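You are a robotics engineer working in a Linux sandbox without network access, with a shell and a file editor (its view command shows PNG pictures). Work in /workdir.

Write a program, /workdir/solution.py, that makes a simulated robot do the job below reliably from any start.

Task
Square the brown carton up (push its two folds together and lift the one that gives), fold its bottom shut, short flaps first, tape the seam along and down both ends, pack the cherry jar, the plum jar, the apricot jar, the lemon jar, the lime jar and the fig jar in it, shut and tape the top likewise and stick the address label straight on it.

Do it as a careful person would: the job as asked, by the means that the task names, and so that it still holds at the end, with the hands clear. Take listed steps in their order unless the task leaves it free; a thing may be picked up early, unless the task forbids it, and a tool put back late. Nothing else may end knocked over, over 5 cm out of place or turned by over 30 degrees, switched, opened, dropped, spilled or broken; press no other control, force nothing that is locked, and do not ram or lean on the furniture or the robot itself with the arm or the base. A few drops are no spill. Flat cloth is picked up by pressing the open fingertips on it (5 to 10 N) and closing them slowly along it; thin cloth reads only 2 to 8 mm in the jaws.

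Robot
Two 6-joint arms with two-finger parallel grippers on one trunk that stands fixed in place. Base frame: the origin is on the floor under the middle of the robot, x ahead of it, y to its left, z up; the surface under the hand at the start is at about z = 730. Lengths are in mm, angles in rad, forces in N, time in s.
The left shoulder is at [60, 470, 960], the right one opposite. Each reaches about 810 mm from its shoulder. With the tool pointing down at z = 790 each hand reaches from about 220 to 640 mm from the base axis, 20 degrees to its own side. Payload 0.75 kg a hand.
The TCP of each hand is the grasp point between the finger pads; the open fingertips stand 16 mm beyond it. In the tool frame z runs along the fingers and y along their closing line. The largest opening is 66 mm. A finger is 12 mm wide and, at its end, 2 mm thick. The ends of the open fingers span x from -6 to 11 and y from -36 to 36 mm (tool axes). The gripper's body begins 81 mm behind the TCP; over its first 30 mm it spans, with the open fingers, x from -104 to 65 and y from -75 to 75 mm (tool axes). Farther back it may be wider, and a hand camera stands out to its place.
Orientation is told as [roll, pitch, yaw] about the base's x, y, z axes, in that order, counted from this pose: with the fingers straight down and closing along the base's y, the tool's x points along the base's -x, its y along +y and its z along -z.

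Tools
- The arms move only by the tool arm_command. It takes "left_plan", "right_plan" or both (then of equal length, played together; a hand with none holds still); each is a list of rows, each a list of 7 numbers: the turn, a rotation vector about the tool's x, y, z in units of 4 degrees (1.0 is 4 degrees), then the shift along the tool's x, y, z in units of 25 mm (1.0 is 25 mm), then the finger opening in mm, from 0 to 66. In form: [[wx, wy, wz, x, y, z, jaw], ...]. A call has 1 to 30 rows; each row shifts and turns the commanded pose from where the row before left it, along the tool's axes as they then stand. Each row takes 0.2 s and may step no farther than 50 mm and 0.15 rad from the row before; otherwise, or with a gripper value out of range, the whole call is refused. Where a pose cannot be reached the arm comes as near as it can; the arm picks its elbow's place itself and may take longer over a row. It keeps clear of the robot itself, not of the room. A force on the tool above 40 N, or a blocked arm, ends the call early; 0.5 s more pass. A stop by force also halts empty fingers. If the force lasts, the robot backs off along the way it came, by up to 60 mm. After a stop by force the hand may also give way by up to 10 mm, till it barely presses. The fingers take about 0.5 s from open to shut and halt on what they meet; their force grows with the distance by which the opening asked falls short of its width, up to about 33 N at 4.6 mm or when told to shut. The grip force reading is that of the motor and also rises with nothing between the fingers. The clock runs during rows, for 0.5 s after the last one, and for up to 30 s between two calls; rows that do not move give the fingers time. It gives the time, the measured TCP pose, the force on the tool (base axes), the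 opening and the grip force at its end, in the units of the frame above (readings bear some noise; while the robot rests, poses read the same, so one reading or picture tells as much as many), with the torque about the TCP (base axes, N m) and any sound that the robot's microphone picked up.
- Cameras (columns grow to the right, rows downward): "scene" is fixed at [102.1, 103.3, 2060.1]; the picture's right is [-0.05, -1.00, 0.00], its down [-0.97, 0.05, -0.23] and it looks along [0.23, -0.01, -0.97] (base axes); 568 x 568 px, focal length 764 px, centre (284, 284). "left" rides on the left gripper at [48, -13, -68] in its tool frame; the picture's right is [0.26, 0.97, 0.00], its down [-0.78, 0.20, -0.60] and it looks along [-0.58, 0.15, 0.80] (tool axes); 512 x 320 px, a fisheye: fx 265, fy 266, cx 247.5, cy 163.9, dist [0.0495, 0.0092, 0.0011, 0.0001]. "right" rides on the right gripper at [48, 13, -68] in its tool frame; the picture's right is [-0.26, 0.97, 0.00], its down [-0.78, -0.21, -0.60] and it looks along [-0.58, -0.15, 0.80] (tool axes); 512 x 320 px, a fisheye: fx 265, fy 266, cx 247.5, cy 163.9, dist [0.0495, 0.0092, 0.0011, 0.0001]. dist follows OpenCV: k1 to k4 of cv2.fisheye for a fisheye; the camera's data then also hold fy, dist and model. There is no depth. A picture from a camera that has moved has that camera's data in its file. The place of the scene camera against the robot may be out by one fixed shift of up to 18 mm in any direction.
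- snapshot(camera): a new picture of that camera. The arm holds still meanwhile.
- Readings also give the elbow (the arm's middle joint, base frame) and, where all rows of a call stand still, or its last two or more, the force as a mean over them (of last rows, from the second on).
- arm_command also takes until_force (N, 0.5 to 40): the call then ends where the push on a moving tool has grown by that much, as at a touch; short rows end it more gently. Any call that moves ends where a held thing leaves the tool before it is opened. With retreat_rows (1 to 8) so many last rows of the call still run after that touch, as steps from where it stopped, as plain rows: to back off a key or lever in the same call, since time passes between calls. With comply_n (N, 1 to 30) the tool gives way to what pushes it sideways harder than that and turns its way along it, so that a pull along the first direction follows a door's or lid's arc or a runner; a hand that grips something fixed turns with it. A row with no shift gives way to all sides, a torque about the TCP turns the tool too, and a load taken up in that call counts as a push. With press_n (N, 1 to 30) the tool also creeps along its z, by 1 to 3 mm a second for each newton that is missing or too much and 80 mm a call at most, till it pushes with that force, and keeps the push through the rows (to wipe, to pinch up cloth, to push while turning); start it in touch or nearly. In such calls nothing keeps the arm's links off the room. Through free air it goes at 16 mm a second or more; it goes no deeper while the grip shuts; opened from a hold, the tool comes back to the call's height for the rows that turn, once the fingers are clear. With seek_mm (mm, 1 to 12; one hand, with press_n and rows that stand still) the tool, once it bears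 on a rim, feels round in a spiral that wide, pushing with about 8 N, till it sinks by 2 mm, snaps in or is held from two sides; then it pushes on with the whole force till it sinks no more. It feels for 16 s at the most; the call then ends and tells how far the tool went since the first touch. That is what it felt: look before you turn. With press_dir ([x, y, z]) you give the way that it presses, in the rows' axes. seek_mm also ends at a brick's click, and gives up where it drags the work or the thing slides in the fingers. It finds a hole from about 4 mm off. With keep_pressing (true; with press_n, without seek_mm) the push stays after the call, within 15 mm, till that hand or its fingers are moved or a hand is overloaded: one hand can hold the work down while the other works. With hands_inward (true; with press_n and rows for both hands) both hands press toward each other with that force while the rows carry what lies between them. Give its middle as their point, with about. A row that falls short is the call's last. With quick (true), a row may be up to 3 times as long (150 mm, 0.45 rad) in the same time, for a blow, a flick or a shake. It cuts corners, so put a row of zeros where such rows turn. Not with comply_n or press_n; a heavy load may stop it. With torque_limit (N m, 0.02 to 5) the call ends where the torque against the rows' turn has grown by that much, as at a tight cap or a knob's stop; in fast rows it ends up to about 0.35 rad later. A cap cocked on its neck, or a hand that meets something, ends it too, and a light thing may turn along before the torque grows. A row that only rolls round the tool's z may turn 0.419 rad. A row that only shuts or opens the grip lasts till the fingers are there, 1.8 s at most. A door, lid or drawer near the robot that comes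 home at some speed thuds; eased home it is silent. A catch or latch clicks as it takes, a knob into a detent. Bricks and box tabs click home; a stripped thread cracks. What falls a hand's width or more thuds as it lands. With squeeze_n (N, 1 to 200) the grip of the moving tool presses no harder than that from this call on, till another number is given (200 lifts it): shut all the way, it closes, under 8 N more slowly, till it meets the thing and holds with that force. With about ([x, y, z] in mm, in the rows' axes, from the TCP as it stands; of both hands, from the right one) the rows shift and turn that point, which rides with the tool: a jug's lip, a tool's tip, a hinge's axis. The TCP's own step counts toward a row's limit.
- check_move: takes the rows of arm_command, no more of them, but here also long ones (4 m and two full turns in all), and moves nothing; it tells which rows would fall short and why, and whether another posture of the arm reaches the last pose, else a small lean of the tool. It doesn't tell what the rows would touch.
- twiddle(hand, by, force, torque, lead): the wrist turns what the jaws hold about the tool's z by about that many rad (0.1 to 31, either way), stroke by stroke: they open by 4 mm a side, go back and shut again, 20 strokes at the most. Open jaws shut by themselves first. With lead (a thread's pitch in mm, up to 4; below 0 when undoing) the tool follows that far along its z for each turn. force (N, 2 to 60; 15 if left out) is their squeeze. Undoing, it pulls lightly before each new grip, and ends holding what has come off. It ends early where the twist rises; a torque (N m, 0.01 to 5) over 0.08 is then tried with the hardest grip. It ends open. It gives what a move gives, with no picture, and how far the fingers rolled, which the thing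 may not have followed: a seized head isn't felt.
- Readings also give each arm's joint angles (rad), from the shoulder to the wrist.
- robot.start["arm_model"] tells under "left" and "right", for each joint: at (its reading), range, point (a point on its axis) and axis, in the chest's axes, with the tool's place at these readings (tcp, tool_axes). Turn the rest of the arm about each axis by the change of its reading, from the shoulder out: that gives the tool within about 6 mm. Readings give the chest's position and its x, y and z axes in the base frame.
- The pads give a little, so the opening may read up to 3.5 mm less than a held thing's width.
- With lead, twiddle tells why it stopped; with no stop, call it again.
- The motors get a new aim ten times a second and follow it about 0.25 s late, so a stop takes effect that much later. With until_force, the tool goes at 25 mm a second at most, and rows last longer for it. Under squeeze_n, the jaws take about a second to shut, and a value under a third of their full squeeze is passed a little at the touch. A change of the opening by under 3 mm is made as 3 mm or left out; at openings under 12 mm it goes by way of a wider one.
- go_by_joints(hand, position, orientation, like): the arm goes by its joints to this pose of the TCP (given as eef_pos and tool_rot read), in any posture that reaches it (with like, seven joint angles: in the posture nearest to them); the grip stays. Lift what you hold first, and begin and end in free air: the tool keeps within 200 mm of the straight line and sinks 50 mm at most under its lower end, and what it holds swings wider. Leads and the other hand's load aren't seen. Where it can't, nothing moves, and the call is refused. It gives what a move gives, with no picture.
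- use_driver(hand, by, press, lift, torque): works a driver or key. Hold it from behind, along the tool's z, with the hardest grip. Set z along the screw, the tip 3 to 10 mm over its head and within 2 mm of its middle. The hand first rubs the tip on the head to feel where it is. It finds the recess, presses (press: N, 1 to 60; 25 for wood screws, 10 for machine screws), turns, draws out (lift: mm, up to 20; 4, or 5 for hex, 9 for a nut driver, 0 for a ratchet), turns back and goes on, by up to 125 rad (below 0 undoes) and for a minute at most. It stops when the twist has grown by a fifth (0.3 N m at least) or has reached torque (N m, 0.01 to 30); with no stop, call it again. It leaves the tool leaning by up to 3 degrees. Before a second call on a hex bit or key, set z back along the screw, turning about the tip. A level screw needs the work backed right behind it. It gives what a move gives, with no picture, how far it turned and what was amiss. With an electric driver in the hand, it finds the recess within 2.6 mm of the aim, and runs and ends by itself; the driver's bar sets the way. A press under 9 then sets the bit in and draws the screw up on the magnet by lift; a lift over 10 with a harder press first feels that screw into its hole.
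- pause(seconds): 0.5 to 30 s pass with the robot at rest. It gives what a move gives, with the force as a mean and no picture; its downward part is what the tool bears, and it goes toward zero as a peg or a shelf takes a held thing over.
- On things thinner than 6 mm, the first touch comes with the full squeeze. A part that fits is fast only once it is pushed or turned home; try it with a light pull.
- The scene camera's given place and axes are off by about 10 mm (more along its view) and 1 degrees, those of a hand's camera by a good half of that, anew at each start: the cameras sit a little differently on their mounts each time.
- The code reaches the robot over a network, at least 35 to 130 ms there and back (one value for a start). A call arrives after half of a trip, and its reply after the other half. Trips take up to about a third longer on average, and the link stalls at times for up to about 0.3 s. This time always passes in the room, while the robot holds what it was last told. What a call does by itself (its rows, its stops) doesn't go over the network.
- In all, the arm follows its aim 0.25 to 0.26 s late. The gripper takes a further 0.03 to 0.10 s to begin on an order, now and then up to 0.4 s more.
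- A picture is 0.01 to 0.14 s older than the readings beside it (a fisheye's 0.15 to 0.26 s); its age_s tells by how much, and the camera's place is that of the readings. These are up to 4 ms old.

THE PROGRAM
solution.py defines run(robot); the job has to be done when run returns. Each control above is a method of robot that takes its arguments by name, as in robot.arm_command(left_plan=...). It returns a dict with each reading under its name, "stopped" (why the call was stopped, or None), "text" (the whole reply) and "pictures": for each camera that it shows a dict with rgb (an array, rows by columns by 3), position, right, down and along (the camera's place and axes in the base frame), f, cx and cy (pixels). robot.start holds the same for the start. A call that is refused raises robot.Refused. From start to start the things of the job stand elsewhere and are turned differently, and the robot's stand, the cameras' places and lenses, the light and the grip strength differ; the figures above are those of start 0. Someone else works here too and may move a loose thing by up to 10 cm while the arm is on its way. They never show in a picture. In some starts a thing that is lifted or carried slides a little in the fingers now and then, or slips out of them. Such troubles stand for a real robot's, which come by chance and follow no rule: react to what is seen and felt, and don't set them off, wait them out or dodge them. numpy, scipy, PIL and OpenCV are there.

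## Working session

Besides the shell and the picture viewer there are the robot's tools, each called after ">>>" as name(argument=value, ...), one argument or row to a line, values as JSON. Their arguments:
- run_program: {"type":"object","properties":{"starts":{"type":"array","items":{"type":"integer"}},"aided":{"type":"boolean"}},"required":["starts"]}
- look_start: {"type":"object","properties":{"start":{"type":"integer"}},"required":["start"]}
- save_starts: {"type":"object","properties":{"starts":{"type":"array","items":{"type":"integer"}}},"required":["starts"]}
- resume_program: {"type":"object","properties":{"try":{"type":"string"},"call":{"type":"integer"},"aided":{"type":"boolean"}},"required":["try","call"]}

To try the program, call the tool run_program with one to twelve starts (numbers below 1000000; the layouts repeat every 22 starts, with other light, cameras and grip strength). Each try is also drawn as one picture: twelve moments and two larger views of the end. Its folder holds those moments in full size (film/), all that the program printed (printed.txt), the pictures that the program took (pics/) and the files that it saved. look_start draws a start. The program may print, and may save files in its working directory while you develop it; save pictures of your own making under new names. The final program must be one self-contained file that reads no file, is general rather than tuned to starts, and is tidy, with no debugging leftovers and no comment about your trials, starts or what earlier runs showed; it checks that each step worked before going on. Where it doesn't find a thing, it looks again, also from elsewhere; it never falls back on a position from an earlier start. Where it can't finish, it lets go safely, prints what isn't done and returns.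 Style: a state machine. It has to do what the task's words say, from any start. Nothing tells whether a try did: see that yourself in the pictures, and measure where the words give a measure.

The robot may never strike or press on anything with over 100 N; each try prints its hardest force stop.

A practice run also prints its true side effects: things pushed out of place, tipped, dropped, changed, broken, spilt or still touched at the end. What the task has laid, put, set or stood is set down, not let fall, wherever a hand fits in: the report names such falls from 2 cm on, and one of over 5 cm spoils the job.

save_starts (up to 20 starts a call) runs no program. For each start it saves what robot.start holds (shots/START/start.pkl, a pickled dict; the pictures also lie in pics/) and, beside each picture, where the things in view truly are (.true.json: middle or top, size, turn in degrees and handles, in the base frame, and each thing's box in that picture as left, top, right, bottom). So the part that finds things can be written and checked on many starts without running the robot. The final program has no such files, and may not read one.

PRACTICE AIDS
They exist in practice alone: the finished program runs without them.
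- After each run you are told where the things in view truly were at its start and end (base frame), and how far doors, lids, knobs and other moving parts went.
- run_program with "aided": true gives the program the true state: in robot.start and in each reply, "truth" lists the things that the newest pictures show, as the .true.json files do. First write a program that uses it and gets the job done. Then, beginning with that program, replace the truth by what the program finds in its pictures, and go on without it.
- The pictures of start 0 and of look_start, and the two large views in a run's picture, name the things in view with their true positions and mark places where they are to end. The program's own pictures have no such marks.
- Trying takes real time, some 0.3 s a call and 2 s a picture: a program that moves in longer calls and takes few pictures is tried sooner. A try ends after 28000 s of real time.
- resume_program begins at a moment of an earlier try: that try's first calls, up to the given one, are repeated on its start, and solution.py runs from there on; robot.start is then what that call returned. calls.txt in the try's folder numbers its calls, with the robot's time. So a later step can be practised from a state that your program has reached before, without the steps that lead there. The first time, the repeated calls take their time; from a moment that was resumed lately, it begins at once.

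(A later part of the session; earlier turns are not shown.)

```bash
cd /workdir && sed -n 1,420p src/f_job.py
```

```text
# ---------------------------------------------------------------- the job

SURVEY = {'left': [(0.3, 0.7, 0.8, 0.1, 1.8, -1.3), (0.6, 0.9, 0.6, 1.0, 1.6, 0.7), (0.8, 0.1, 2.1, 1.5, 0.5, 0.0),
                   (1.1, 0.3, 1.7, -0.2, 0.6, -0.9), (1.4, 0.8, 0.8, -0.6, 1.6, 0.2)],
          'right': [(1.5, 0.8, 0.9, -1.1, 1.7, -1.4), (1.3, 0.5, 1.4, -0.6, 1.8, 0.1), (1.0, -0.1, 2.3, -1.0, 0.5, -0.7),
                    (0.6, 0.0, 2.0, 1.1, 0.5, 0.0), (0.4, 0.5, 1.2, 0.2, 1.6, -1.2)]}
FLAT_PLACE = pose([392, 135, TABLE + 2.6], turn(Z, -12))  # the middle of the flat carton where both arms can square it
OPENED_PLACE = pose([384, 156, TABLE], turn(Z, -12))
FOLD_PLACE = (350, 115, 48)  # x, y and yaw at which both arms can fold the flaps of the standing carton
TAPE_PLACE, DRAG = (337, 45, 37), (7, 6, 3)  # dragged by a flap, the carton stays that much behind the hand
FLIP_PLACE = (385, 90, 12)
PACK_PLACE = (344, 2, 44)
SHUT_PLACE = (367, 36, 37)
OPEN_CARTON = Standing(*PACK_PLACE, 0, -44, -44, -44, -44, rim=UPRIGHT)
SWEEP = [vec(x, y, LID_LEVEL) for x, y in ((460, 590), (520, 300), (520, 0), (500, -250), (300, -200), (300, 300))]
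TRIES = {'make_room': 16, 'slide': 6, 'square': 6, 'crease': 5, 'draw_near': 8, 'spread': 6, 'pack': 24, 'recover': 12,
         'return_jar': 6, 'fetch_gun': 6, 'return_gun': 6}


def near_place(p, *places):
    """Whether a jar at p stands too near to the standing carton at one of the places."""
    offsets = [np.abs((p - (x, y, 0)) @ turn(Z, yaw))[:2] for x, y, yaw in places]
    return any(np.linalg.norm(np.maximum(offset - (LONG / 2, SHORT / 2), 0)) < 52 for offset in offsets)


def in_the_way(p, flat):
    """Whether a jar at p stands where the carton or the hands will have to be, with the flat carton's middle at flat."""
    for t in (0, 0.3, 0.6, 1):
        a, b, _ = apply(inv(blend(flat, FLAT_PLACE, t)), p)
        if abs(a) < 160 and abs(b) < 209 or t == 1 and abs(a) < 50 and abs(b) < 285:
            return True
    return near_place(p, FOLD_PLACE, TAPE_PLACE, FLIP_PLACE, PACK_PLACE)


JAR_IN_HAND = vec(2, 0, 4)
# Places in the carton: along, across and the floor's height; then the hand's heading and lean that keep it off the walls.
SLOTS = [(0, 29, 3, 232, -6), (0, -29, 3, 52, -6), (64, 33, 7, 224, -14), (64, -33, 7, 136, -14), (-64, 33, 7, -44, -14), (-64, -33, 7, 44, -14)]


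def jar_hold(lid, yaw, lean):
    """The pose in which a hand holds a jar by its top, leaning toward the heading yaw."""
    R = aim(leaning(level(yaw), lean), level(yaw + 90))
    return pose(lid - 9 * Z - R @ JAR_IN_HAND, R)


def jar_paths(lid, lean, blocks):
    """The clear ways down to a jar's place with the hand leaning so."""
    holds = [jar_hold(lid, yaw, lean) for yaw in range(0, 360, 15)]
    paths = [[shifted(backed(T, 40), 55 * Z), shifted(backed(T, 40), 25 * Z), backed(T, 30), T] for T in holds]
    return [path for path in paths if is_clear(path, blocks)]


def slot_paths(carton, side, slot):
    """The ways down to a place in the carton; the hand may come leaning, for more reach."""
    u, v, floor, yaw, lean = slot
    lid = apply(carton.T, [u, v, 0]) * (1, 1, 0) + (LID_LEVEL + floor + 1) * Z
    T, axis = jar_hold(lid, carton.yaw + yaw, lean), cross(lid - shoulder(side), Z)
    return [[shifted(about(lid, axis, tilt) @ T, 175 * Z), shifted(about(lid, axis, tilt / 3) @ T, 115 * Z), shifted(T, 60 * Z), T]
            for tilt in (0, 12, 24)]


# The stages of squaring: the carton's opening, how far each hand is inside its fold, the hands' leans,
# how far each is up the slanting wall, and how far the left one is off the table.
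SQUARING = [(32, 3, 3, (32, 30), 0, 148, 5), (55, 3, 3, (42, 38), 0, 146, 8), (70, 1, 3, (52, 45), 12, 143, 8),
            (84, -2, -2, (62, 45), 42, 141), (100, 0, 0, (68, 45), 55, 140), (120, 0, 0, (70, 45), 60, 140)]


class Folds:
    """The hands at the two folds of the lying carton.

    On the table each leans such that the edge of its inner fingertip is as high as the middle of its fold.
    """

    def __init__(self, carton, gap):
        self.carton, self.gap, self.raised = carton, gap, dict.fromkeys(SIDE, 0)
        self.edges = {'left': vec(0, -2, 16), 'right': vec(0, gap / 2 + 2, 16)}

    def hands(self, opening, left_in, right_in, leans=(30, 28), left_up=0, right_up=150, lift=0, tilt=0):
        frame = blend(self.carton.T, OPENED_PLACE, np.clip((opening - max(self.carton.opening, 30)) / 45, 0, 1))
        wall = vec(0, -cos(opening), sin(opening))
        left = (105 - left_in) * Y + left_up * wall + (2 + lift) * Z
        right = apply(about(left, X, -tilt), (right_in - 105) * Y + right_up * wall + (self.gap + 4) * sin(28) * Z)
        return {side: frame @ pose(point + self.raised[side] * Z, turn(X, -SIDE[side] * lean) @ DOWN) @ pose(-self.edges[side])
                for side, point, lean in zip(SIDE, (left, right), leans)}

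    def squeeze(self, left, right):
        return {'left': -left * self.carton.T[:3, 1], 'right': right * self.carton.T[:3, 1]}

    def span(self, rig):
        return np.linalg.norm(np.subtract(*[apply(rig[side].at, edge) for side, edge in self.edges.items()]))


class Job:
    """The state machine. Each state is a method that does one step, checks it, and gives the name of the next state."""

    def __init__(self, robot):
        self.rig, self.visits = Traveller(robot), Counter()
        self.scene = self.carton = self.label = None
        self.jars, self.packed = {}, {}  # the lids on the table, and those in the carton in its frame
        self.seams, self.sealed, self.labelled = 0, False, False
        self.carried = self.gun_home = self.gun_grip = self.label_hand = None

    def work(self):
        state = 'survey'
        while state != 'done':
            self.visits[state, self.seams] += 1
            self.tries = self.visits[state, self.seams] - 1
            if self.tries >= TRIES.get(state, 4):
                return self.give_up(state)
            try:
                state = self.step(state)
            except (Trouble, ValueError) as trouble:
                print(f'{state}: {trouble}')
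                state = 'recover'
        print('The carton is packed, taped and labelled.')

    def step(self, state):
        return getattr(self, state)()

    def next_state(self):
        """What is to be done next, going by how the carton was last seen."""
        carton = self.carton
        if isinstance(carton, Lying):
            return 'stand' if carton.opening > 64 else 'square' if carton.opening > 8 else 'make_room'
        short, long = carton.flaps[::2], carton.flaps[1::2]
        if self.seams == 2:
            return 'done' if self.labelled else 'fetch_label'
        if self.seams == 1 and not carton.upright:
            return 'flip'
        if carton.upright and (self.jars or max(short) < 68) and not carton.stands_at(PACK_PLACE, 25, 10):
            return 'draw_near'
        if carton.upright and self.jars:
            return 'spread' if max(carton.flaps) > -26 else 'pack'
        if min(long) > 20:
            return 'fetch_gun' if min(long) > 42 else 'press_long'
        if min(short) < 68:
            return 'crease' if min(short) < 11 and not carton.upright else 'fold_short'
        if carton.upright:
            return 'fold_over' if long[0] > -22 and carton.stands_at(SHUT_PLACE, 20, 7) else 'raise_long'
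        return 'fold_long' if long[1] < 20 else 'fold_last'

    def recover(self):
        """Draw both hands back from what they touch, put back what they carry, and look."""
        rig = self.rig
        rig.call('pause', seconds=1.0)
        for side, arm in rig.arms.items():
            if len(rig.loads[side]) and arm.gap < 12:
                rig.loads[side], self.carried, self.gun_grip = (), None, None
            if apart(arm.sent, arm.told)[0] > 50:
                arm.restart()
            holding = len(rig.loads[side]) or self.label_hand and self.label_hand[0] == side
            arm.goal, arm.trim, arm.bearing = arm.q, np.zeros(6), np.zeros(3)
            rig.play({side: [arm.goal]}, None if holding else min(arm.gap + 14, 66), NO_PUSH, hold=1)
        for side, arm in rig.arms.items():
            if side == 'left' and self.gun_grip is not None:
                rig.back_off(side, 20 * Z + 15 * unit((apply(arm.at, self.gun_grip[:3, 3]) - self.carton.T[:3, 3]) * (1, 1, 0)))
            elif np.abs(arm.q - PARK).max() > 0.2:
                rig.back_off(side, 50 * Z if arm.at[2, 2] < -0.93 else -75 * arm.at[:3, 2])
        if self.carried or self.label_hand or self.gun_grip is not None:
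            return 'return_jar' if self.carried else 'lay_label' if self.label_hand else 'return_gun'
        if self.label is None:
            return 'survey'
        self.look(self.carton, *self.carton.hinges)
        return self.next_state()

    def give_up(self, state):
        rig = self.rig
        for side, arm in rig.arms.items():
            try:
                if len(rig.loads[side]):
                    rig.call('arm_command', until_force=12, **{side + '_plan': [[0, 0, 0, *(-0.5 * arm.told[2, :3]).tolist(), 0]] * 30})
                    arm.restart()
                    rig.grip(side, 66, hold=2)
                    rig.loads[side] = ()
                    rig.back_off(side, 30 * Z)
                rig.park(side)
            except Trouble as trouble:
                print(f'The {side} hand stays where it is: {trouble}')
        missing = ['tape the bottom'] * (self.seams < 1) + [f'pack the {name} jar' for name in JARS if name not in self.packed]
        print(f"Stopped at '{state}'. Not done: " + ', '.join(missing + ['tape the top'] * (self.seams < 2) + ['stick the label on']))

    # ------------------------------------------------------------ looking

    def survey(self):
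        """Calibrate the arms and the cameras on the jars' lids, and find the things."""
        rig = self.rig
        for side in SIDE:
            rig.go_by_joints(side, PARK)
        pictures = [rig.picture('scene')]
        for left, right in zip(SURVEY['left'], SURVEY['right']):
            rig.travel(66, left=vec(*left) + 0.07 * self.tries, right=vec(*right) + 0.07 * self.tries)
            pictures += [rig.picture(side) for side in SIDE]
        rig.park()
        self.jars = calibrate(rig, pictures)
        for arm in rig.arms.values():
            arm.goal = arm.q
        self.look(spot_carton(pictures, Lying(*FLAT_PLACE[:2, 3], 0, 2)))
        for name in JARS:
            if name not in self.jars:
                self.jars[name] = self.find_jar(name)
        self.find_label()
        return self.next_state()

    def glance(self):
        self.rig.park()
        self.scene = self.rig.picture('scene')
        return self.scene

    def expect(self, carton):
        self.carton = carton
        self.rig.blocks['carton'] = carton.block()

    def lids(self):
        return {**self.jars, **{name: apply(self.carton.T, p) for name, p in self.packed.items()}}

    def look(self, expected, *hinges):
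        """Find the carton with all three cameras: as expected but for some hinges, or else anywhere, or as it was before."""
        before = self.carton or expected
        self.expect(expected)
        pictures = [*self.rig.peek(middle_of(expected)), self.glance()]
        clutter = [lid + JAR_SHAPE for name, lid in self.lids().items() if name in self.jars or min(expected.flaps) < 0]
        fits = [fit_carton(pictures, expected, hinges, clutter)]
        if fits[0][1] < 0.8:
            fits += [fit_carton(pictures, spot_carton(pictures, guess), guess.hinges, clutter) for guess in (expected, before)]
        carton, agreement = max(fits, key=lambda fit: fit[1])
        self.note(f'agreement {[round(float(fit[1]), 2) for fit in fits]}')
        if agreement < 0.62:
            raise Trouble('the carton does not look as it should')
        self.expect(carton)
        return pictures

    def search(self, spot, thing, targets):
        """Spot a thing in the hands' pictures of one of the targets; None among them stands for the scene camera's picture."""
        for target in targets:
            for picture in [self.glance()] if target is None else self.rig.peek(target):
                found = spot(picture)
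                if found is not None:
                    return found
        raise Trouble(f'the {thing} is not to be seen')

    def find_label(self):
        self.label = self.search(spot_label, 'label', [None, *([] if self.label is None else [self.label[:3, 3]]), *SWEEP[::-1]])
        self.rig.blocks['feeder'] = feeder_blocks(self.label)[0]

    # ------------------------------------------------------------ handling jars

    def spot_jar(self, picture, name):
        """Where a picture shows a jar: at its old place or, if it has been moved, where no other one is known to be."""
        old, others = self.jars.get(name), [p for other, p in self.lids().items() if other != name]
        lid = old is not None and trace_lid(picture, old)
        if lid and lid_misfit(lid[1], name) < 1.5:
            return lid[0]
        strays = [(lid_misfit(colour, name) + (0 if old is None else np.linalg.norm(p - old) / 300), p) for p, colour in find_lids(picture)
                  if lid_misfit(colour, name) < 1 and all(np.linalg.norm(p - known) > 25 for known in others)]
        return min(strays, key=lambda stray: stray[0], default=(0, None))[1]

    def find_jar(self, name):
        return self.search(lambda picture: self.spot_jar(picture, name), f'{name} jar', [self.jars.get(name, SWEEP[2]), *SWEEP, None])

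    def obstacles(self, name, carton=None):
        """What a hand must keep off when it takes the named jar."""
        jars = [Block(pose(p - 40 * Z), [0, 0, 20], JAR_RADIUS + 2) for other, p in self.jars.items() if other != name]
        return [*(carton or self.carton).parts, *feeder_blocks(self.label), *jars]

    def holds(self, lid, blocks):
        """The hands and leans with which a jar can be taken from a place."""
        ways = [(lean, jar_paths(lid, lean, blocks)) for lean in (12, -14, 28, -28, 42, -42)]
        for least in (0.2, 0.07):
            holds = [(side, lean) for lean, paths in ways for side in ('right', 'left') if self.rig.can(side, paths, least)]
            if holds:
                return holds
        return []

    def stays_in_reach(self, lid):
        """Whether a jar can still be taken from a place when the carton stands open."""
        return bool(self.holds(lid, [*OPEN_CARTON.parts, *feeder_blocks(self.label)]))

    def follow_jars(self):
        """Take a closer look at each jar that the scene camera no longer sees in its old place."""
        for name, old in self.jars.items():
            place = self.spot_jar(self.scene, name)
            if place is not None and 8 < np.linalg.norm(place - old) < 150:
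                self.jars[name] = self.find_jar(name)

    def go_over_jar(self, name, side, lean):
        """Bring a hand over a jar and make sure that it is still there. Gives the hand's way down, or None."""
        rig, old = self.rig, self.jars[name]
        rig.park(other(side))
        path, = rig.begin(66, **{side: jar_paths(old, lean, self.obstacles(name))})
        rig.move(**{side: path[1]}, mm=20)
        seen = self.spot_jar(rig.picture(side), name)
        self.jars[name] = self.find_jar(name) if seen is None else seen
        shift = self.jars[name] - old
        if np.linalg.norm(shift) > 12:
            return None
        if seen is None:
            rig.park(other(side))
            rig.begin(66, **{side: [path]})
            rig.move(**{side: path[1]}, mm=20)
        return [shifted(T, shift) for T in path]

    def take_jar(self, name, side, lean):
        """Lift a jar; False if it turns out to stand elsewhere."""
        rig, path = self.rig, self.go_over_jar(name, side, lean)
        if path is None:
            return False
        rig.move(**{side: path[2:]}, mm=16, hold=1)
        self.note('at jar')
        rig.grip(side, 0, hold=2)
        rig.loads[side], self.carried = [[0, 0, 17, 30]], (side, path)
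        rig.move(**{side: path[-2::-1]}, mm=20)
        self.note('lifted')
        if rig[side].gap < 38:
            raise Trouble(f'the {name} jar is not in the hand')
        return True

    def set_jar(self, side, path, jaw):
        rig = self.rig
        rig.move(**{side: path[1:-1]}, mm=20)
        rig.settle(side, within=2.5)
        rig.move(**{side: path[-1]}, mm=12, hold=1)
        self.note('jar down')
        held = rig[side].gap > 38
        rig.grip(side, jaw, hold=1)
        rig.loads[side], self.carried = (), None
        rig.move(**{side: path[-2::-1]}, mm=22)
        if not held:
            raise Trouble('the jar has slipped out of the hand')

    def return_jar(self):
        side, path = self.carried
        self.rig.park(other(side))
        self.set_jar(side, *self.rig.begin(**{side: [path]}), jaw=62)
        self.look(self.carton)
        return self.next_state()

    def move_jar(self, name, *wishes):
        """Stand a jar on the nearest free spot that meets the first wish that can be met; False if there is none."""
        rig, blocks = self.rig, self.obstacles(name)
        holds = self.holds(self.jars[name], blocks)
        spots = sorted((spot for spot in bare_spots(self.scene) if all(np.linalg.norm(spot - p) > (25 if other == name else 70) for other, p in self.jars.items())),
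                       key=lambda spot: np.linalg.norm(spot - self.jars[name]))
        for spot in (spot for wish in wishes for spot in spots if holds and wish(spot)):
            for side, lean in holds:
                paths = jar_paths(spot, lean, blocks)
                if rig.can(side, paths, 0.2):
                    if self.take_jar(name, side, lean):
                        self.set_jar(side, *rig.begin(**{side: paths}), jaw=62)
                        self.jars[name] = spot
                    return True
        return False

    def clear_away(self, hinders):
        """Move one jar that hinders, or that would be out of reach for packing; False if none can or need be moved."""
        self.follow_jars()
        for name, p in sorted(self.jars.items(), key=lambda jar: jar[1][1]):
            if hinders(p) or not self.stays_in_reach(p):
                wishes = [lambda spot: not hinders(spot) and self.way_to_pack(name, spot, OPEN_CARTON, SLOTS[2:]),
                          lambda spot: not hinders(spot) and self.stays_in_reach(spot),
                          lambda spot: hinders(p) and not hinders(spot)]
                if self.move_jar(name, *wishes):
                    self.glance()
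                    return True
        return False

    def make_room(self):
        flat = self.carton.middle
        if self.clear_away(lambda p: in_the_way(p, flat)):
            return 'make_room'
        distance, angle = apart(flat, FLAT_PLACE)
        return 'square' if distance < 22 and angle < 7 else 'slide'

    # ------------------------------------------------------------ setting the carton up

    def slide_paths(self, side, goal):
        """A hand's ways as it presses on its half of the flat carton and takes that to the goal."""
        s, paths = SIDE[side], []
        for lean in (5, 18, 30):
            press = tip([0, 135 * s, 7 - 2 * s], aim(leaning(-s * Y, lean), -X))
            path = [blend(self.carton.middle, goal, t) @ press for t in (0, 0.5, 1)]
            paths.append([shifted(path[0], 60 * Z), *path, shifted(path[-1], 50 * Z)])
        return self.rig.prefer(side, paths)

    def slide(self):
        """Bring the flat carton to where it is squared. Beyond the right hand's reach, the left one first draws it nearer."""
        rig, flat = self.rig, self.carton.middle
        both = rig.can('right', self.slide_paths('right', FLAT_PLACE), 0.15)
        sides, goal = (SIDE, FLAT_PLACE) if both else (['left'], shifted(flat, 0.6 * (FLAT_PLACE - flat)[:3, 3]))
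        paths = dict(zip(sides, rig.begin(50, **{side: self.slide_paths(side, goal) for side in sides})))
        rig.move(**{side: shifted(path[1], 6 * Z) for side, path in paths.items()}, mm=18)
        rig.move(**{side: [path[1]] * 2 for side, path in paths.items()}, push=-8 * Z)
        self.note('pressed')
        rig.move(**{side: path[2:4] for side, path in paths.items()}, mm=12, deg=3, hold=1)
        self.note('slid')
        rig.move(**{side: path[4] for side, path in paths.items()}, mm=20, push=NO_PUSH)
        self.look(Lying(*apply(goal, 75 * Y)[:2], heading(goal[:3, 0]), 2))
        return self.next_state()

    def square(self):
        """Push the folds together, lift the one that gives, and bend the walls well past square so that they stay."""
        rig, folds = self.rig, Folds(self.carton, (12, 10, 14)[self.tries % 3])
        stages = [stage for stage in SQUARING if stage[0] > self.carton.opening + 4]
        outside = folds.hands(0, -14, -12) if self.carton.opening < 8 else folds.hands(self.carton.opening, -18, -18, stages[0][3], 0, 146, 8)
        rig.begin({'left': 0, 'right': folds.gap},
                  **{side: [[shifted(T, 60 * Z), T, *[folds.hands(*stage)[side] for stage in stages]]] for side, T in outside.items()})
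        rig.move(**{side: shifted(T, 6 * Z) for side, T in outside.items()}, mm=15, hold=1)
        if self.carton.opening < 8:
            self.buckle(folds)
        for stage in stages:
            rig.move(**folds.hands(*stage), mm=9, deg=4, push=folds.squeeze(11, 11) if stage[0] < 60 else NO_PUSH)
            self.note(f'{stage[0]} {folds.span(rig):.0f}')
        left, right, across = rig['left'].aimed, rig['right'].aimed, OPENED_PLACE[:3, 1]
        rig.move(left=[shifted(left, 22 * across + 10 * Z), shifted(left, 90 * across + 110 * Z)], mm=25)
        rig.move(right=shifted(right, 30 * across - 35 * Z), mm=8, hold=10)
        self.note('135')
        rig.move(right=[shifted(right, b * across + z * Z) for b, z in ((20, -5), (-10, 30), (-50, 70), (-100, 110))], mm=10)
        self.look(Lying(*OPENED_PLACE[:2, 3], heading(OPENED_PLACE[:3, 0]), 88), *Lying.hinges)
        return self.next_state()
```

```bash
cd /workdir && sed -n 420,700p src/f_job.py
```

```text
        return self.next_state()

    def buckle(self, folds):
        """The flat carton gives only to a push between its two layers, so the hands first feel for the table."""
        rig = self.rig
        left_depth, right_depth = rig.touch_down(*SIDE)
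        folds.raised.update(left=7.5 - left_depth, right=6 - right_depth)
        self.note('down')
        rig.move(left=[folds.hands(0, -14, -12, lift=3)['left'], folds.hands(0, -7, -12)['left']], mm=8, hold=1)
        rig.settle('left', within=0.8)
        self.note('near')
        rig.move(left=folds.hands(0, 20, -12)['left'], mm=5, hold=1)
        self.note('touch')
        rig.move(**{side: [T] * 3 for side, T in folds.hands(0, 16, -12).items()}, push=folds.squeeze(14, 10))
        flat = folds.span(rig)
        self.note(f'squeezed {flat:.0f}')
        rig.move(**folds.hands(0, 16, -12, tilt=11), mm=12, hold=1)
        self.note(f'lifted {folds.span(rig):.0f}')
        for force in (19, 24, 28):
            if flat - folds.span(rig) < 10:
                rig.move(left=[folds.hands(0, 24, -12, lift=2)['left']] * 3, push=folds.squeeze(force, 0), hold=1)
                self.note(f'pushed {force} {folds.span(rig):.0f}')
        if flat - folds.span(rig) < 10:
            rig.move(**{side: [T] * 2 for side, T in folds.hands(0, 8, -12, lift=2).items()}, mm=6, push=NO_PUSH)
            raise Trouble('the carton does not give')

    def stand(self):
        """Take the upper bottom flap and stand the carton on its top end."""
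        rig, lying = self.rig, self.carton
        start, yaw = lying.middle[:3, 3], lying.values[2]

        def hand(t):
            a = 90 * t
            middle = start + (FOLD_PLACE - start) * t * t
            middle[2] = TABLE + 76 * cos(a) + 131 * sin(a) + 22 * min(1, 3 * t)
            tube = pose(middle, turn(Z, yaw + (FOLD_PLACE[2] - 90 - yaw) * t * t) @ turn(Y, a))
            pitch = turn(Y, 19 - 17 * t)
            return tube @ pose([-113, lying.slope[1] / 2, 74.5], aim(pitch @ level(-8), pitch @ Z))

        path = [hand(t) for t in np.linspace(0, 1, 13)]
        path[0], path[1] = shifted(path[0], 13 * Z), shifted(path[1], 5 * Z)
        rig.begin(45, left=[[backed(path[0], 45), *path]])
        rig.move(left=path[0], mm=15, hold=1)
        self.pinch('left')
        rig.move(left=path[1:], mm=18, deg=4)
        self.note('turned')
        rig.move(left=shifted(path[-1], -24 * Z), mm=8, hold=1)
        self.note('set')
        rig.grip('left', 45, hold=1)
        rig.move(left=shifted(path[-1], 30 * Z) @ pose(0 * Z, turn(X, -18)), mm=20)
        self.look(Standing(*FOLD_PLACE, 0, 0, 0, 0, 0, rim=BOTTOM_UP))
        return self.next_state()

    def pinch(self, side, least=0.6):
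        self.rig.grip(side, 0, hold=2)
        self.note(f'pinched {self.rig[side].gap}')
        if self.rig[side].gap < least:
            raise Trouble(f'the {side} fingers have shut on nothing')

    # ------------------------------------------------------------ folding an end shut

    def bend_flap(self, i, place, angles):
        """Take a flap by its edge with the left hand, and bend it through the angles while the carton goes to its place."""
        rig, carton = self.rig, self.carton
        flaps = [carton.flap(i), *[(carton if carton.upright else place).flap(i, a) for a in (carton.flaps[i], *angles)], place.flap(i)]
        path = [flap @ pose(60 * Z, DOWN) for flap in flaps]
        path, = rig.begin(40, left=either_roll([backed(path[0], 55), *path, backed(path[-1], 55)]))
        rig.move(left=path[1], mm=20, hold=1)
        self.pinch('left')
        rig.move(left=path[2:-1], mm=12, deg=4, hold=1)
        rig.grip('left', 40, hold=1)
        rig.move(left=path[-1], mm=25)
        self.look(place, 4 + i)
        return self.next_state()

    def crease(self):
        """Bend a short flap in between the long ones, where it keeps the carton square."""
        carton = self.carton
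        i = next(i for i in SHORT_FLAPS if carton.flaps[i] < 11)
        return self.bend_flap(i, Standing(*FOLD_PLACE, carton.skew / 2, *carton.flaps, rim=BOTTOM_UP).folded({i: 21}), (16, 32, 48, 35))

    def fingertip(self, i, angle, lean, along=0.0, out=None):
        """The pose in which shut fingers bear on the outside of a flap that is at this angle, so far along and out from its hinge."""
        inward, out = -self.carton.flap(i, 0)[:3, 1], out or (53 if i in SHORT_FLAPS else 48)
        return tip(apply(self.carton.flap(i, angle), [along, 0, out]), aim(leaning(inward, lean), cross(Z, inward)))

    def push_paths(self, side, i, start, last, rest, leans, along=0.0):
        """A fingertip's ways as it comes down outside a flap, pushes it in, lets it come back gently and leaves it."""
        angles, paths = (*np.linspace(max(start - 25, -35), last, 10), *np.linspace(last, rest - 22, 5)), []
        hinge = self.carton.flap(i, 0)
        sideways = math.copysign(1, cross(hinge[:3, 1], Z) @ (shoulder(side) - hinge[:3, 3]))
        for steeper, swing in ((0, 0), (10, 0), (20, 0), (10, 15), (20, 15), (20, 28), (30, 28)):
            path = [self.fingertip(i, a, np.interp(a, (70, last), leans) - steeper, along) for a in angles]
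            path = [about(apply(T, 16 * Z), hinge[:3, 1], sideways * swing) @ T for T in path]
            outside = shifted(path[0], max(FLAP * sin(-start) - 10, 0) * hinge[:3, 1])
            paths.append([shifted(outside, 50 * Z), outside, *path, shifted(path[-1], 80 * Z)])
        return self.rig.prefer(side, paths)

    def push_pair(self, flaps, last, rest, leans):
        """Push two opposite flaps in at once, so that the carton stays put."""
        rig = self.rig
        left, right = rig.begin(0, **{side: self.push_paths(side, i, self.carton.flaps[i], last, rest, leans) for side, i in zip(SIDE, flaps)})
        for part, mm, rows in ((slice(1, 2), 20, 0), (slice(2, 12), 10, 15), (slice(12, 17), 7, 0), (slice(17, 18), 25, 0)):
            rig.move(left=left[part], right=right[part], mm=mm, hold=rows)
            self.note('pair')
        self.look(self.carton.folded(dict.fromkeys(flaps, rest)), *[4 + i for i in flaps])
        return self.next_state()

    def fold_short(self):
        """Bend the short flaps as far as they go, so that they stay nearly level."""
        return self.push_pair(SHORT_FLAPS, *((136, 78) if self.carton.upright else (150, 82)), (45, 30))

    def raise_long(self):
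        placed = Standing(*SHUT_PLACE, 0, *self.carton.flaps, rim=UPRIGHT)
        return self.bend_flap(1, placed.folded({1: -2}), (-25, -8, 12, 12, -2))

    def fold_over(self):
        """Fold the top's long flaps over the short ones, which the jars keep from being bent far enough to stay level.

        The right hand takes the first long flap loosely and so deep that its inner fingertip holds the near short flap down.
        """
        rig, carton = self.rig, self.carton
        roll = [carton.flap(1, a) @ tip([-46, 0, 5], aim(leaning(X, 53), Y)) for a in np.linspace(carton.flaps[1] / 2, 52, 6)]
        hold = [self.fingertip(0, a, 25, 10, 33) for a in (45, 110)]
        above = shifted(hold[1], 115 * Z - 10 * carton.u)
        roll, = rig.begin(40, right=either_roll([shifted(backed(roll[0], 70), 12 * Z), shifted(roll[0], 20 * Z), *roll, backed(roll[-1], 100)]))
        rig.move(right=roll[1:3], mm=12, hold=1)
        rig.grip('right', 10, hold=1)
        self.note('caged')
        rig.begin(0, left=[[above, *hold]])
        rig.move(left=hold, mm=15, hold=1)
        self.note('held')
        rig.move(right=roll[3:6], mm=8, deg=3.5)
        self.note('28')
        rig.move(right=roll[6:-1], mm=8, deg=3.5)
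        self.note('46')
        rig.move(left=above, mm=20)
        first, = rig.begin(left=self.push_paths('left', 1, 38, 94, 51, (45, 45), 20))
        rig.move(left=first[1:6], mm=15)
        self.note('taken')
        rig.grip('right', 20, hold=1)
        rig.move(right=roll[-1], mm=15)
        self.note('out')
        rig.move(left=first[6:12], mm=8)
        rig.move(left=[first[11]] * 2, push=-14 * Z)
        self.note('pinned')
        second, = rig.begin(0, right=self.push_paths('right', 3, carton.flaps[3], 98, 51, (45, 50)))
        rig.move(right=second[1], mm=20)
        rig.move(right=second[2:12], mm=10, hold=15)
        self.note('both')
        rig.move(left=first[12:17], right=second[12:17], mm=7, push=NO_PUSH)
        rig.move(left=first[17], right=second[17], mm=25)
        self.look(carton.folded({0: 87, 1: 51, 2: 87, 3: 51}), 5, 7)
        return self.next_state()

    def roll_flap(self, i, angle):
        """The right hand's pose as it holds a long flap by its near end."""
        end = 1 if i == 1 else -1
        return self.carton.flap(i, angle) @ pose([-88 * end, 0, 56], aim(leaning(end * X, 65), -end * Y))

    def fold_long(self):
        """Roll the first long flap in while the other hand keeps the far short flap out of its way."""
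        rig, carton = self.rig, self.carton
        roll = [self.roll_flap(3, a) for a in np.linspace(carton.flaps[3], 55, 5)] + [self.roll_flap(3, 72)]
        hold = [self.fingertip(0, a, lean, -10) for a, lean in ((60, 40), (100, 35))]
        rig.begin(40, right=[[backed(roll[0], 60), *roll]])
        rig.move(right=roll[0], mm=15, hold=1)
        self.pinch('right')
        rig.begin(0, left=[[shifted(hold[0], 70 * Z), *hold]])
        rig.move(left=hold, mm=15, hold=1)
        self.note('held')
        rig.move(right=roll[1:-1], mm=8, deg=3.5)
        self.note('55')
        rig.move(left=[shifted(hold[1], 25 * carton.u + 30 * Z), shifted(hold[1], 30 * carton.u + 30 * carton.v + 120 * Z)], mm=20)
        rig.park('left')
        rig.move(right=[roll[-1], self.roll_flap(3, 50)], mm=8, deg=4)
        self.expect(Standing(*np.add(TAPE_PLACE, DRAG), carton.skew, 85, carton.flaps[1], 85, 31, rim=carton.rim))
        rig.move(right=[self.roll_flap(3, 50), self.roll_flap(3, 43)], mm=12, deg=3, hold=1)
        rig.grip('right', 25, hold=1)
        rig.move(right=backed(rig['right'].aimed, 60), mm=20)
        self.look(self.carton, 7)
        return self.next_state()

    def fold_last(self):
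        rig, carton = self.rig, self.carton
        roll = [self.roll_flap(1, a) for a in (*np.linspace(carton.flaps[1], 72, 6), 38)]
        roll, = rig.begin(40, right=either_roll([backed(roll[0], 60), *roll, backed(roll[-1], 60)]))
        rig.move(right=roll[1], mm=15, hold=1)
        self.pinch('right')
        rig.move(right=roll[2:-1], mm=8, deg=4)
        rig.grip('right', 25, hold=1)
        rig.move(right=roll[-1], mm=20)
        self.look(carton.folded({1: 31}), 5)
        return self.next_state()

    def press_long(self):
        return self.push_pair(LONG_FLAPS, 98, 51, (45, 50))

    # ------------------------------------------------------------ taping

    def gun_path(self, gun):
        """From a view over the roll down to the handle; a little askew where the wrist would be at its end."""
        for askew in (0, 4, -4, 8, -8, 12, -12):
            grasp = gun @ GUN_GRASP
            grasp = about(grasp[:3, 3], Z, askew) @ grasp
            path = [shifted(grasp, 40 * gun[:3, 0] + 170 * Z), shifted(grasp, 100 * Z), shifted(grasp, 45 * Z), grasp]
            if self.rig.can('left', [path], 0.08):
                return path
        raise Trouble('the tape gun is out of reach')

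    def fetch_gun(self):
        rig = self.rig
        rough = self.search(spot_gun, 'tape gun', [None, *SWEEP])
        rig.park('right')
        rig.begin(56, left=[self.gun_path(rough)])
        gun = spot_gun(rig.picture('left'))
        self.note('gun', gun)
        if gun is None or apart(gun, rough)[0] > 30:
            raise Trouble('the tape gun has moved')
        path, = rig.begin(left=[self.gun_path(gun)[1:]])
        if self.gun_home is None or apart(self.gun_home, path[-1])[0] > 35:
            self.gun_home = path[-1]
        rig.move(left=path[1:], mm=16, hold=1)
        self.pinch('left', 15)
        self.gun_grip, self.sealed = gun_grip(42), False
        rig.loads['left'] = gun_load(self.gun_grip)
        rig.move(left=shifted(path[-1], 190 * Z), mm=15, hold=3)
        self.feel_gun()
        return 'aim_gun'

    def feel_gun(self):
        """See how the gun hangs in the hand; False if the picture does not tell."""
        rig = self.rig
        grip = held_gun(rig.picture('left'), forward('left', rig['left'].q), self.gun_grip)
        self.note('grip', grip)
        if rig['left'].gap < 15:
            raise Trouble('the tape gun has slipped out of the hand')
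        if grip is not None:
            self.gun_grip, rig.loads['left'] = grip, gun_load(grip)
        return grip is not None

    def bar(self, u, v, height):
        """The pose in which the right fingers lie across the top of the carton."""
        return self.carton.T @ tip([u + 10, v, 8 + height], turn(Z, -15) @ aim(leaning(Y, 62), X))

    def roller(self, stage):
        """The left hand's pose and its push at a stage of the roller's way; the gun yields a little in the grip."""
        u, height, slant, along, up = stage
        force, back = vec(along, 0, up), -vec(cos(slant), 0, sin(slant))
        gun = pose([u, 0, height], aim(Y, cross(Y, back)))
        hand = gun @ inv(self.gun_grip)
        torque = cross(gun[:3, 3] - hand[:3, 3], force)[1] / 1000
        return self.carton.T @ about(hand[:3, 3], Y, -GRIP_YIELD * torque) @ hand, -self.carton.T[:3, :3] @ force

    def aim_gun(self):
        self.rig.begin(left=[[self.roller(stage)[0] for part in ROLLER_WAY.values() for stage in part]])
        if not self.feel_gun() and not self.feel_gun():
            raise Trouble('the tape gun does not show in the hand')
        self.note('aimed')
        return 'hold_shut'

    def hold_shut(self):
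        rig = self.rig
        path = [self.bar(50, 38, 85), self.bar(50, 38, 55), self.bar(50, 24, 0)]
        rig.begin(30, right=[path])
        rig.move(right=path[1], mm=20)
        rig.move(right=path[2], mm=8, push=-10 * Z)
        rig.move(right=[path[2]] * 3, push=-22 * Z, hold=1)
        self.note('held')
        return 'tape'

    def roll(self, stages, mm=7, hold=0):
        """Take the roller through the stages. Gives how often the tape was heard to rip off the roll, and to snap."""
        rig = self.rig
        rig.heard.clear()
        for stage in stages:
            hand, push = self.roller(stage)
            rig.move(left=between(rig['left'].aimed, hand, 4), push=push, mm=mm, deg=4, hold=hold)
            self.note(f'{stage[:2]} f{stage[3]:.0f} {dict(rig.heard)}')
        return rig.heard.copy()
```

```bash
cd /workdir && sed -n 700,940p src/f_job.py
```

```text
    def poise(self, stages):
        """Bring the roller through free air to where it is to land."""
        self.roll(stages, 16)
        self.feel_gun()
        self.roll(stages[-1:], 16)
        self.rig.settle('left')

    def press_roller(self, stage, forces, sound):
        """At a stage on an end wall, press ever harder till the sound is heard. Gives the force at which it came, or None."""
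        return next((force for force in forces if self.roll([(*stage[:3], math.copysign(force, stage[3]), 0)], hold=2)[sound]), None)

    def tape_wall(self, stages):
        """Roll along an end wall, where the gun yields in the grip by an unknown measure. Gives at how many stages the tape took, and the force."""
        found = [self.press_roller(stages[0], (6, 9, 12, 15), 'rip')]
        force = (found[0] or 12) + 3
        for stage in stages[1:]:
            found.append(self.press_roller(stage, range(force, min(force + 7, 22), 3), 'rip'))
            force = found[-1] or force
        return sum(map(bool, found)), force

    def tape(self):
        """Roll the tape up the near end, along the seam and down the far end, and cut it there."""
        rig, way = self.rig, ROLLER_WAY
        rig['left'].bearing = self.gun_grip[:3, 3]
        self.poise(way['to near end'])
        near, _ = self.tape_wall(way['near end'])
        self.poise(way['to top'])
        first = self.roll(way['first half'])
        rig.move(right=self.bar(50, 24, 18), mm=10, push=NO_PUSH)
        rig.move(right=[self.bar(50, -50, 18), self.bar(0, -50, 18)], mm=20)
        rig.move(right=self.bar(0, -50, 0), mm=6, push=-22 * Z, hold=1)
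        second = self.roll(way['second half'])
        self.poise(way['to far end'])
        far, force = self.tape_wall(way['far end'])
        for stage in way['cut']:
            if self.press_roller(stage, (force, force + 3), 'snap'):
                break
        self.roll(way['away'], 16)
        rig['left'].bearing = np.zeros(3)
        rig.move(right=self.bar(0, -50, 70), mm=15, push=NO_PUSH)
        rig.park('right')
        self.sealed = min(near, first['rip'], second['rip'], far) >= 2 and not (first + second)['snap']
        self.note(f'heard {near} {dict(first)} {dict(second)} {far}')
        return 'return_gun'

    def return_gun(self):
        rig, home = self.rig, self.gun_home
        rig.park('right')
        rig.begin(left=[[shifted(home, 190 * Z), shifted(home, 150 * Z)]])
        rig.move(left=shifted(home, 2 * Z), mm=12, hold=1)
        self.note('down')
        rig.grip('left', 56, hold=1)
        rig.loads['left'], self.gun_grip = (), None
        rig.move(left=shifted(home, 110 * Z), mm=25)
        self.look(self.carton.folded({1: 90, 3: 90}) if self.sealed else self.carton, 5, 7)
        if self.sealed and min(self.carton.flaps[1::2]) > 78:
            self.seams += 1
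        else:
            print('The tape has not taken all along the seam.')
        return self.next_state()

    # ------------------------------------------------------------ turning the carton over and packing it

    def stroke(self, side, quarter):
        """A hand's poses as it comes to a long wall, gives the carton a quarter turn toward itself and leaves it.

        The fingertips have a hold on the card only while they are nearly square to it.
        """
        s, start = SIDE[side], self.carton.values[:3]
        grip = vec(45, 0, -46) if quarter else vec(6, 0, 22)

        def hand(t, lift, half=78):
            a = 90 * (quarter + t)
            x, y, yaw = start + min(a / 90, 1) * (FLIP_PLACE - start)
            height = TABLE + 106 * sin(a) + (131 * cos(a) if a < 90 else -59 * cos(a))
            tube = pose([x, y, height + lift], turn(Z, yaw)) @ pose(-30 * sin(a) * X, turn(Y, -a))
            return tube @ pose(grip, turn(Y, 90 * (quarter + 1))) @ tip(half * s * Y, aim(leaning(-s * Y, 90 - 7 * t), s * X))

        return [hand(0, 50, 115), hand(0, 0, 98), hand(0, 0), hand(0, 20), *[hand(t, 25) for t in np.linspace(0.125, 1, 8)],
                hand(1, -2), hand(1, 2, 98), hand(1, 50, 115)]

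    def flip(self):
        """Press the long walls between both hands and turn the carton over, a quarter turn at a time."""
        rig = self.rig
        for quarter in (0, 1):
            left, right = rig.begin(48, **{side: [self.stroke(side, quarter)] for side in SIDE})
            squeeze = {side: 14 * path[2][:3, 2] for side, path in zip(SIDE, (left, right))}
            rig.move(left=left[1], right=right[1], mm=20)
            rig.move(left=left[2], right=right[2], mm=6)
            rig.move(left=[left[2]] * 3, right=[right[2]] * 3, push=squeeze, hold=1)
            self.note('squeezed')
            rig.move(left=left[3:8], right=right[3:8], mm=10, deg=5)
            self.note('turning')
            rig.move(left=left[8:12], right=right[8:12], mm=10, deg=5)
            self.note('turned')
            rig.move(left=left[12], right=right[12], mm=6, hold=1)
            self.note('down')
            rig.move(left=left[13], right=right[13], mm=6, push=NO_PUSH)
            rig.move(left=left[14], right=right[14], mm=20)
            self.note('off')
        self.look(Standing(*FLIP_PLACE, 0, 0, 0, 0, 0, rim=UPRIGHT))
        return self.next_state()

    def draw_near(self):
        """Bring the carton to where both hands reach into it."""
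        if self.clear_away(lambda p: near_place(p, *np.linspace(self.carton.values[:3], PACK_PLACE, 3))):
            return 'draw_near'
        return self.bend_flap(1, Standing(*PACK_PLACE, 0, *self.carton.flaps, rim=UPRIGHT), ())

    def spread(self):
        """Bend two opposite top flaps outward, to make way for the hands."""
        rig, carton, paths = self.rig, self.carton, {}
        flaps = LONG_FLAPS if max(carton.flaps[1::2]) > -26 else SHORT_FLAPS
        for side, i in zip(SIDE, flaps):
            outward = carton.flap(i, 0)[:3, 1]
            R = aim(leaning(-outward, 20), cross(Z, outward))
            angles = *np.linspace(carton.flaps[i] + 25, -90, 9), -65, -45, -28
            path = [tip(apply(carton.flap(i, a), np.interp(a, (-50, 25), (50, 64)) * Z), R) for a in angles]
            paths[side] = [[shifted(path[0], 50 * Z), *path, shifted(path[-1], 50 * Z)]]
        left, right = rig.begin(60, **paths)
        for part, mm, hold in ((slice(1, 2), 20, 0), (slice(2, 6), 9, 0), (slice(6, 10), 9, 3), (slice(10, 13), 9, 0), (slice(13, 14), 25, 0)):
            rig.move(left=left[part], right=right[part], mm=mm, hold=hold)
            self.note('spread')
        self.look(carton.folded(dict.fromkeys(flaps, -44)), *[4 + i for i in flaps])
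        return self.next_state()

    def way_to_pack(self, name, lid, carton, slots):
        """A hand and one of the places in the carton for a jar that stands there, or None."""
        for lean in sorted({slot[-1] for slot in slots}, key=abs):
            paths = jar_paths(lid, lean, self.obstacles(name, carton))
            for side in (side for side in ('right', 'left') if self.rig.can(side, paths, 0.15)):
                for slot in slots:
                    if slot[-1] == lean and self.rig.can(side, slot_paths(carton, side, slot), 0.08):
                        return side, slot
        return None

    def pack(self):
        """Pack the next jar that can be had, if need be by way of a handier spot."""
        self.follow_jars()
        carton = self.carton
        free = [slot for slot in SLOTS if all(np.linalg.norm(p[:2] - slot[:2]) > 45 for p in self.packed.values())]
        for name in (name for name in JARS if name in self.jars):
            way = self.way_to_pack(name, self.jars[name], carton, free)
            if way:
                side, slot = way
                if self.take_jar(name, side, slot[-1]):
                    self.set_jar(side, *self.rig.begin(**{side: slot_paths(carton, side, slot)}), jaw=55)
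                    self.packed[name] = vec(*slot[:2], LID_LEVEL + slot[2] - carton.rim)
                    del self.jars[name]
            if way or self.move_jar(name, lambda spot: self.way_to_pack(name, spot, carton, free)):
                self.look(carton)
                return self.next_state()
        raise Trouble(f"out of reach: {', '.join(self.jars)}")

    # ------------------------------------------------------------ the label

    @property
    def label_place(self):
        """Where the label belongs: lengthwise on the right-hand long flap."""
        return self.carton.T @ pose([0, -34, 1])

    def label_ways(self):
        """The ways to take the label and lay it on: how well the arm follows, the hand, and its hold."""
        blocks, ways = [self.carton.parts[0], feeder_blocks(self.label)[0], ROOM[2]], []
        for side in SIDE:
            for hold in label_holds(side):
                paths = peel_path(self.label, hold), lay_path(self.label_place, hold)
                if is_clear(paths[0], blocks, HAND_BALLS[2:]):
                    ways.append((min(self.rig.best(side, path) for path in paths), side, hold))
        return ways

    def fetch_label(self):
        rig = self.rig
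        self.find_label()
        closer = [label for label in (trace_label(picture, self.label) for picture in rig.peek(self.label[:3, 3], 260)) if label is not None]
        self.label = blend(closer[0], closer[-1], 0.5) if closer else self.label
        self.note(f'label {len(closer)}', self.label)
        _, side, hold = max(self.label_ways(), key=lambda way: way[0])
        rig.park(other(side))
        path, = rig.begin(24, **{side: [peel_path(self.label, hold)]})
        rig.move(**{side: path[1]}, mm=20)
        rig.settle(side)
        rig.move(**{side: path[2]}, mm=8, hold=1)
        self.pinch(side, 0)
        self.label_hand = side, hold
        rig.move(**{side: path[3]}, mm=6)
        self.note('peeling')
        rig.move(**{side: path[4:]}, mm=8)
        self.note('peeled')
        return 'lay_label'

    def press_label(self, side, touches):
        """Press on the label in each of the poses, and stay in the last. The fingertips would drag the label if they slid."""
        rig = self.rig
        for touch in touches:
            lift = max((touch - rig[side].aimed)[2, 3] + 12, 0)
            rig.move(**{side: [shifted(rig[side].aimed, lift * Z), shifted(touch, 12 * Z)]}, mm=15, push=NO_PUSH)
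            rig.move(**{side: [touch] * 2}, mm=6, push=-8 * Z, hold=1)
            self.note('pressed')

    def lay_label(self):
        """One hand lays the label down. The other presses it on, and holds it there while the first one lets go of its sticky end."""
        rig, (side, hold) = self.rig, self.label_hand
        place, helper = self.label_place, other(side)
        rig.park(helper)
        path, = rig.begin(**{side: [lay_path(place, hold)]})
        left_behind = spot_label(rig.picture('scene'))
        if left_behind is not None and apart(left_behind, self.label)[0] < 110:
            self.label_hand = None
            raise Trouble('the label is still on its feeder')
        rig.move(**{side: path[1:-1]}, mm=8, hold=1)
        self.note('laid')
        touches = label_touches(helper, place)
        (_, *touches, clear), = rig.begin(40, **{helper: either_roll([shifted(touches[0], 60 * Z), *touches, shifted(touches[3], 70 * Z)])})
        self.press_label(helper, touches[:4])
        rig.grip(side, 14, hold=1)
        self.label_hand, self.labelled = None, True
        rig.move(**{side: path[-1]}, mm=8)
        self.note('out')
        rig.move(**{side: shifted(backed(path[-1], 30), 50 * Z)}, mm=30)
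        self.press_label(helper, touches[4:])
        rig.move(**{helper: [shifted(touches[-1], 20 * Z), clear]}, mm=30, push=NO_PUSH)
        return 'check_label'

    def check_label(self):
        rig = self.rig
        for side in SIDE:
            picture = rig.picture(side)
            label = trace_label(picture, self.label_place)
            self.note(f'label {side} {None if label is None else np.round(apart(label, self.label_place), 1).tolist()}')
        rig.picture('scene')
        self.note('label')
        return 'done'


def run(robot):
    Job(robot).work()
```

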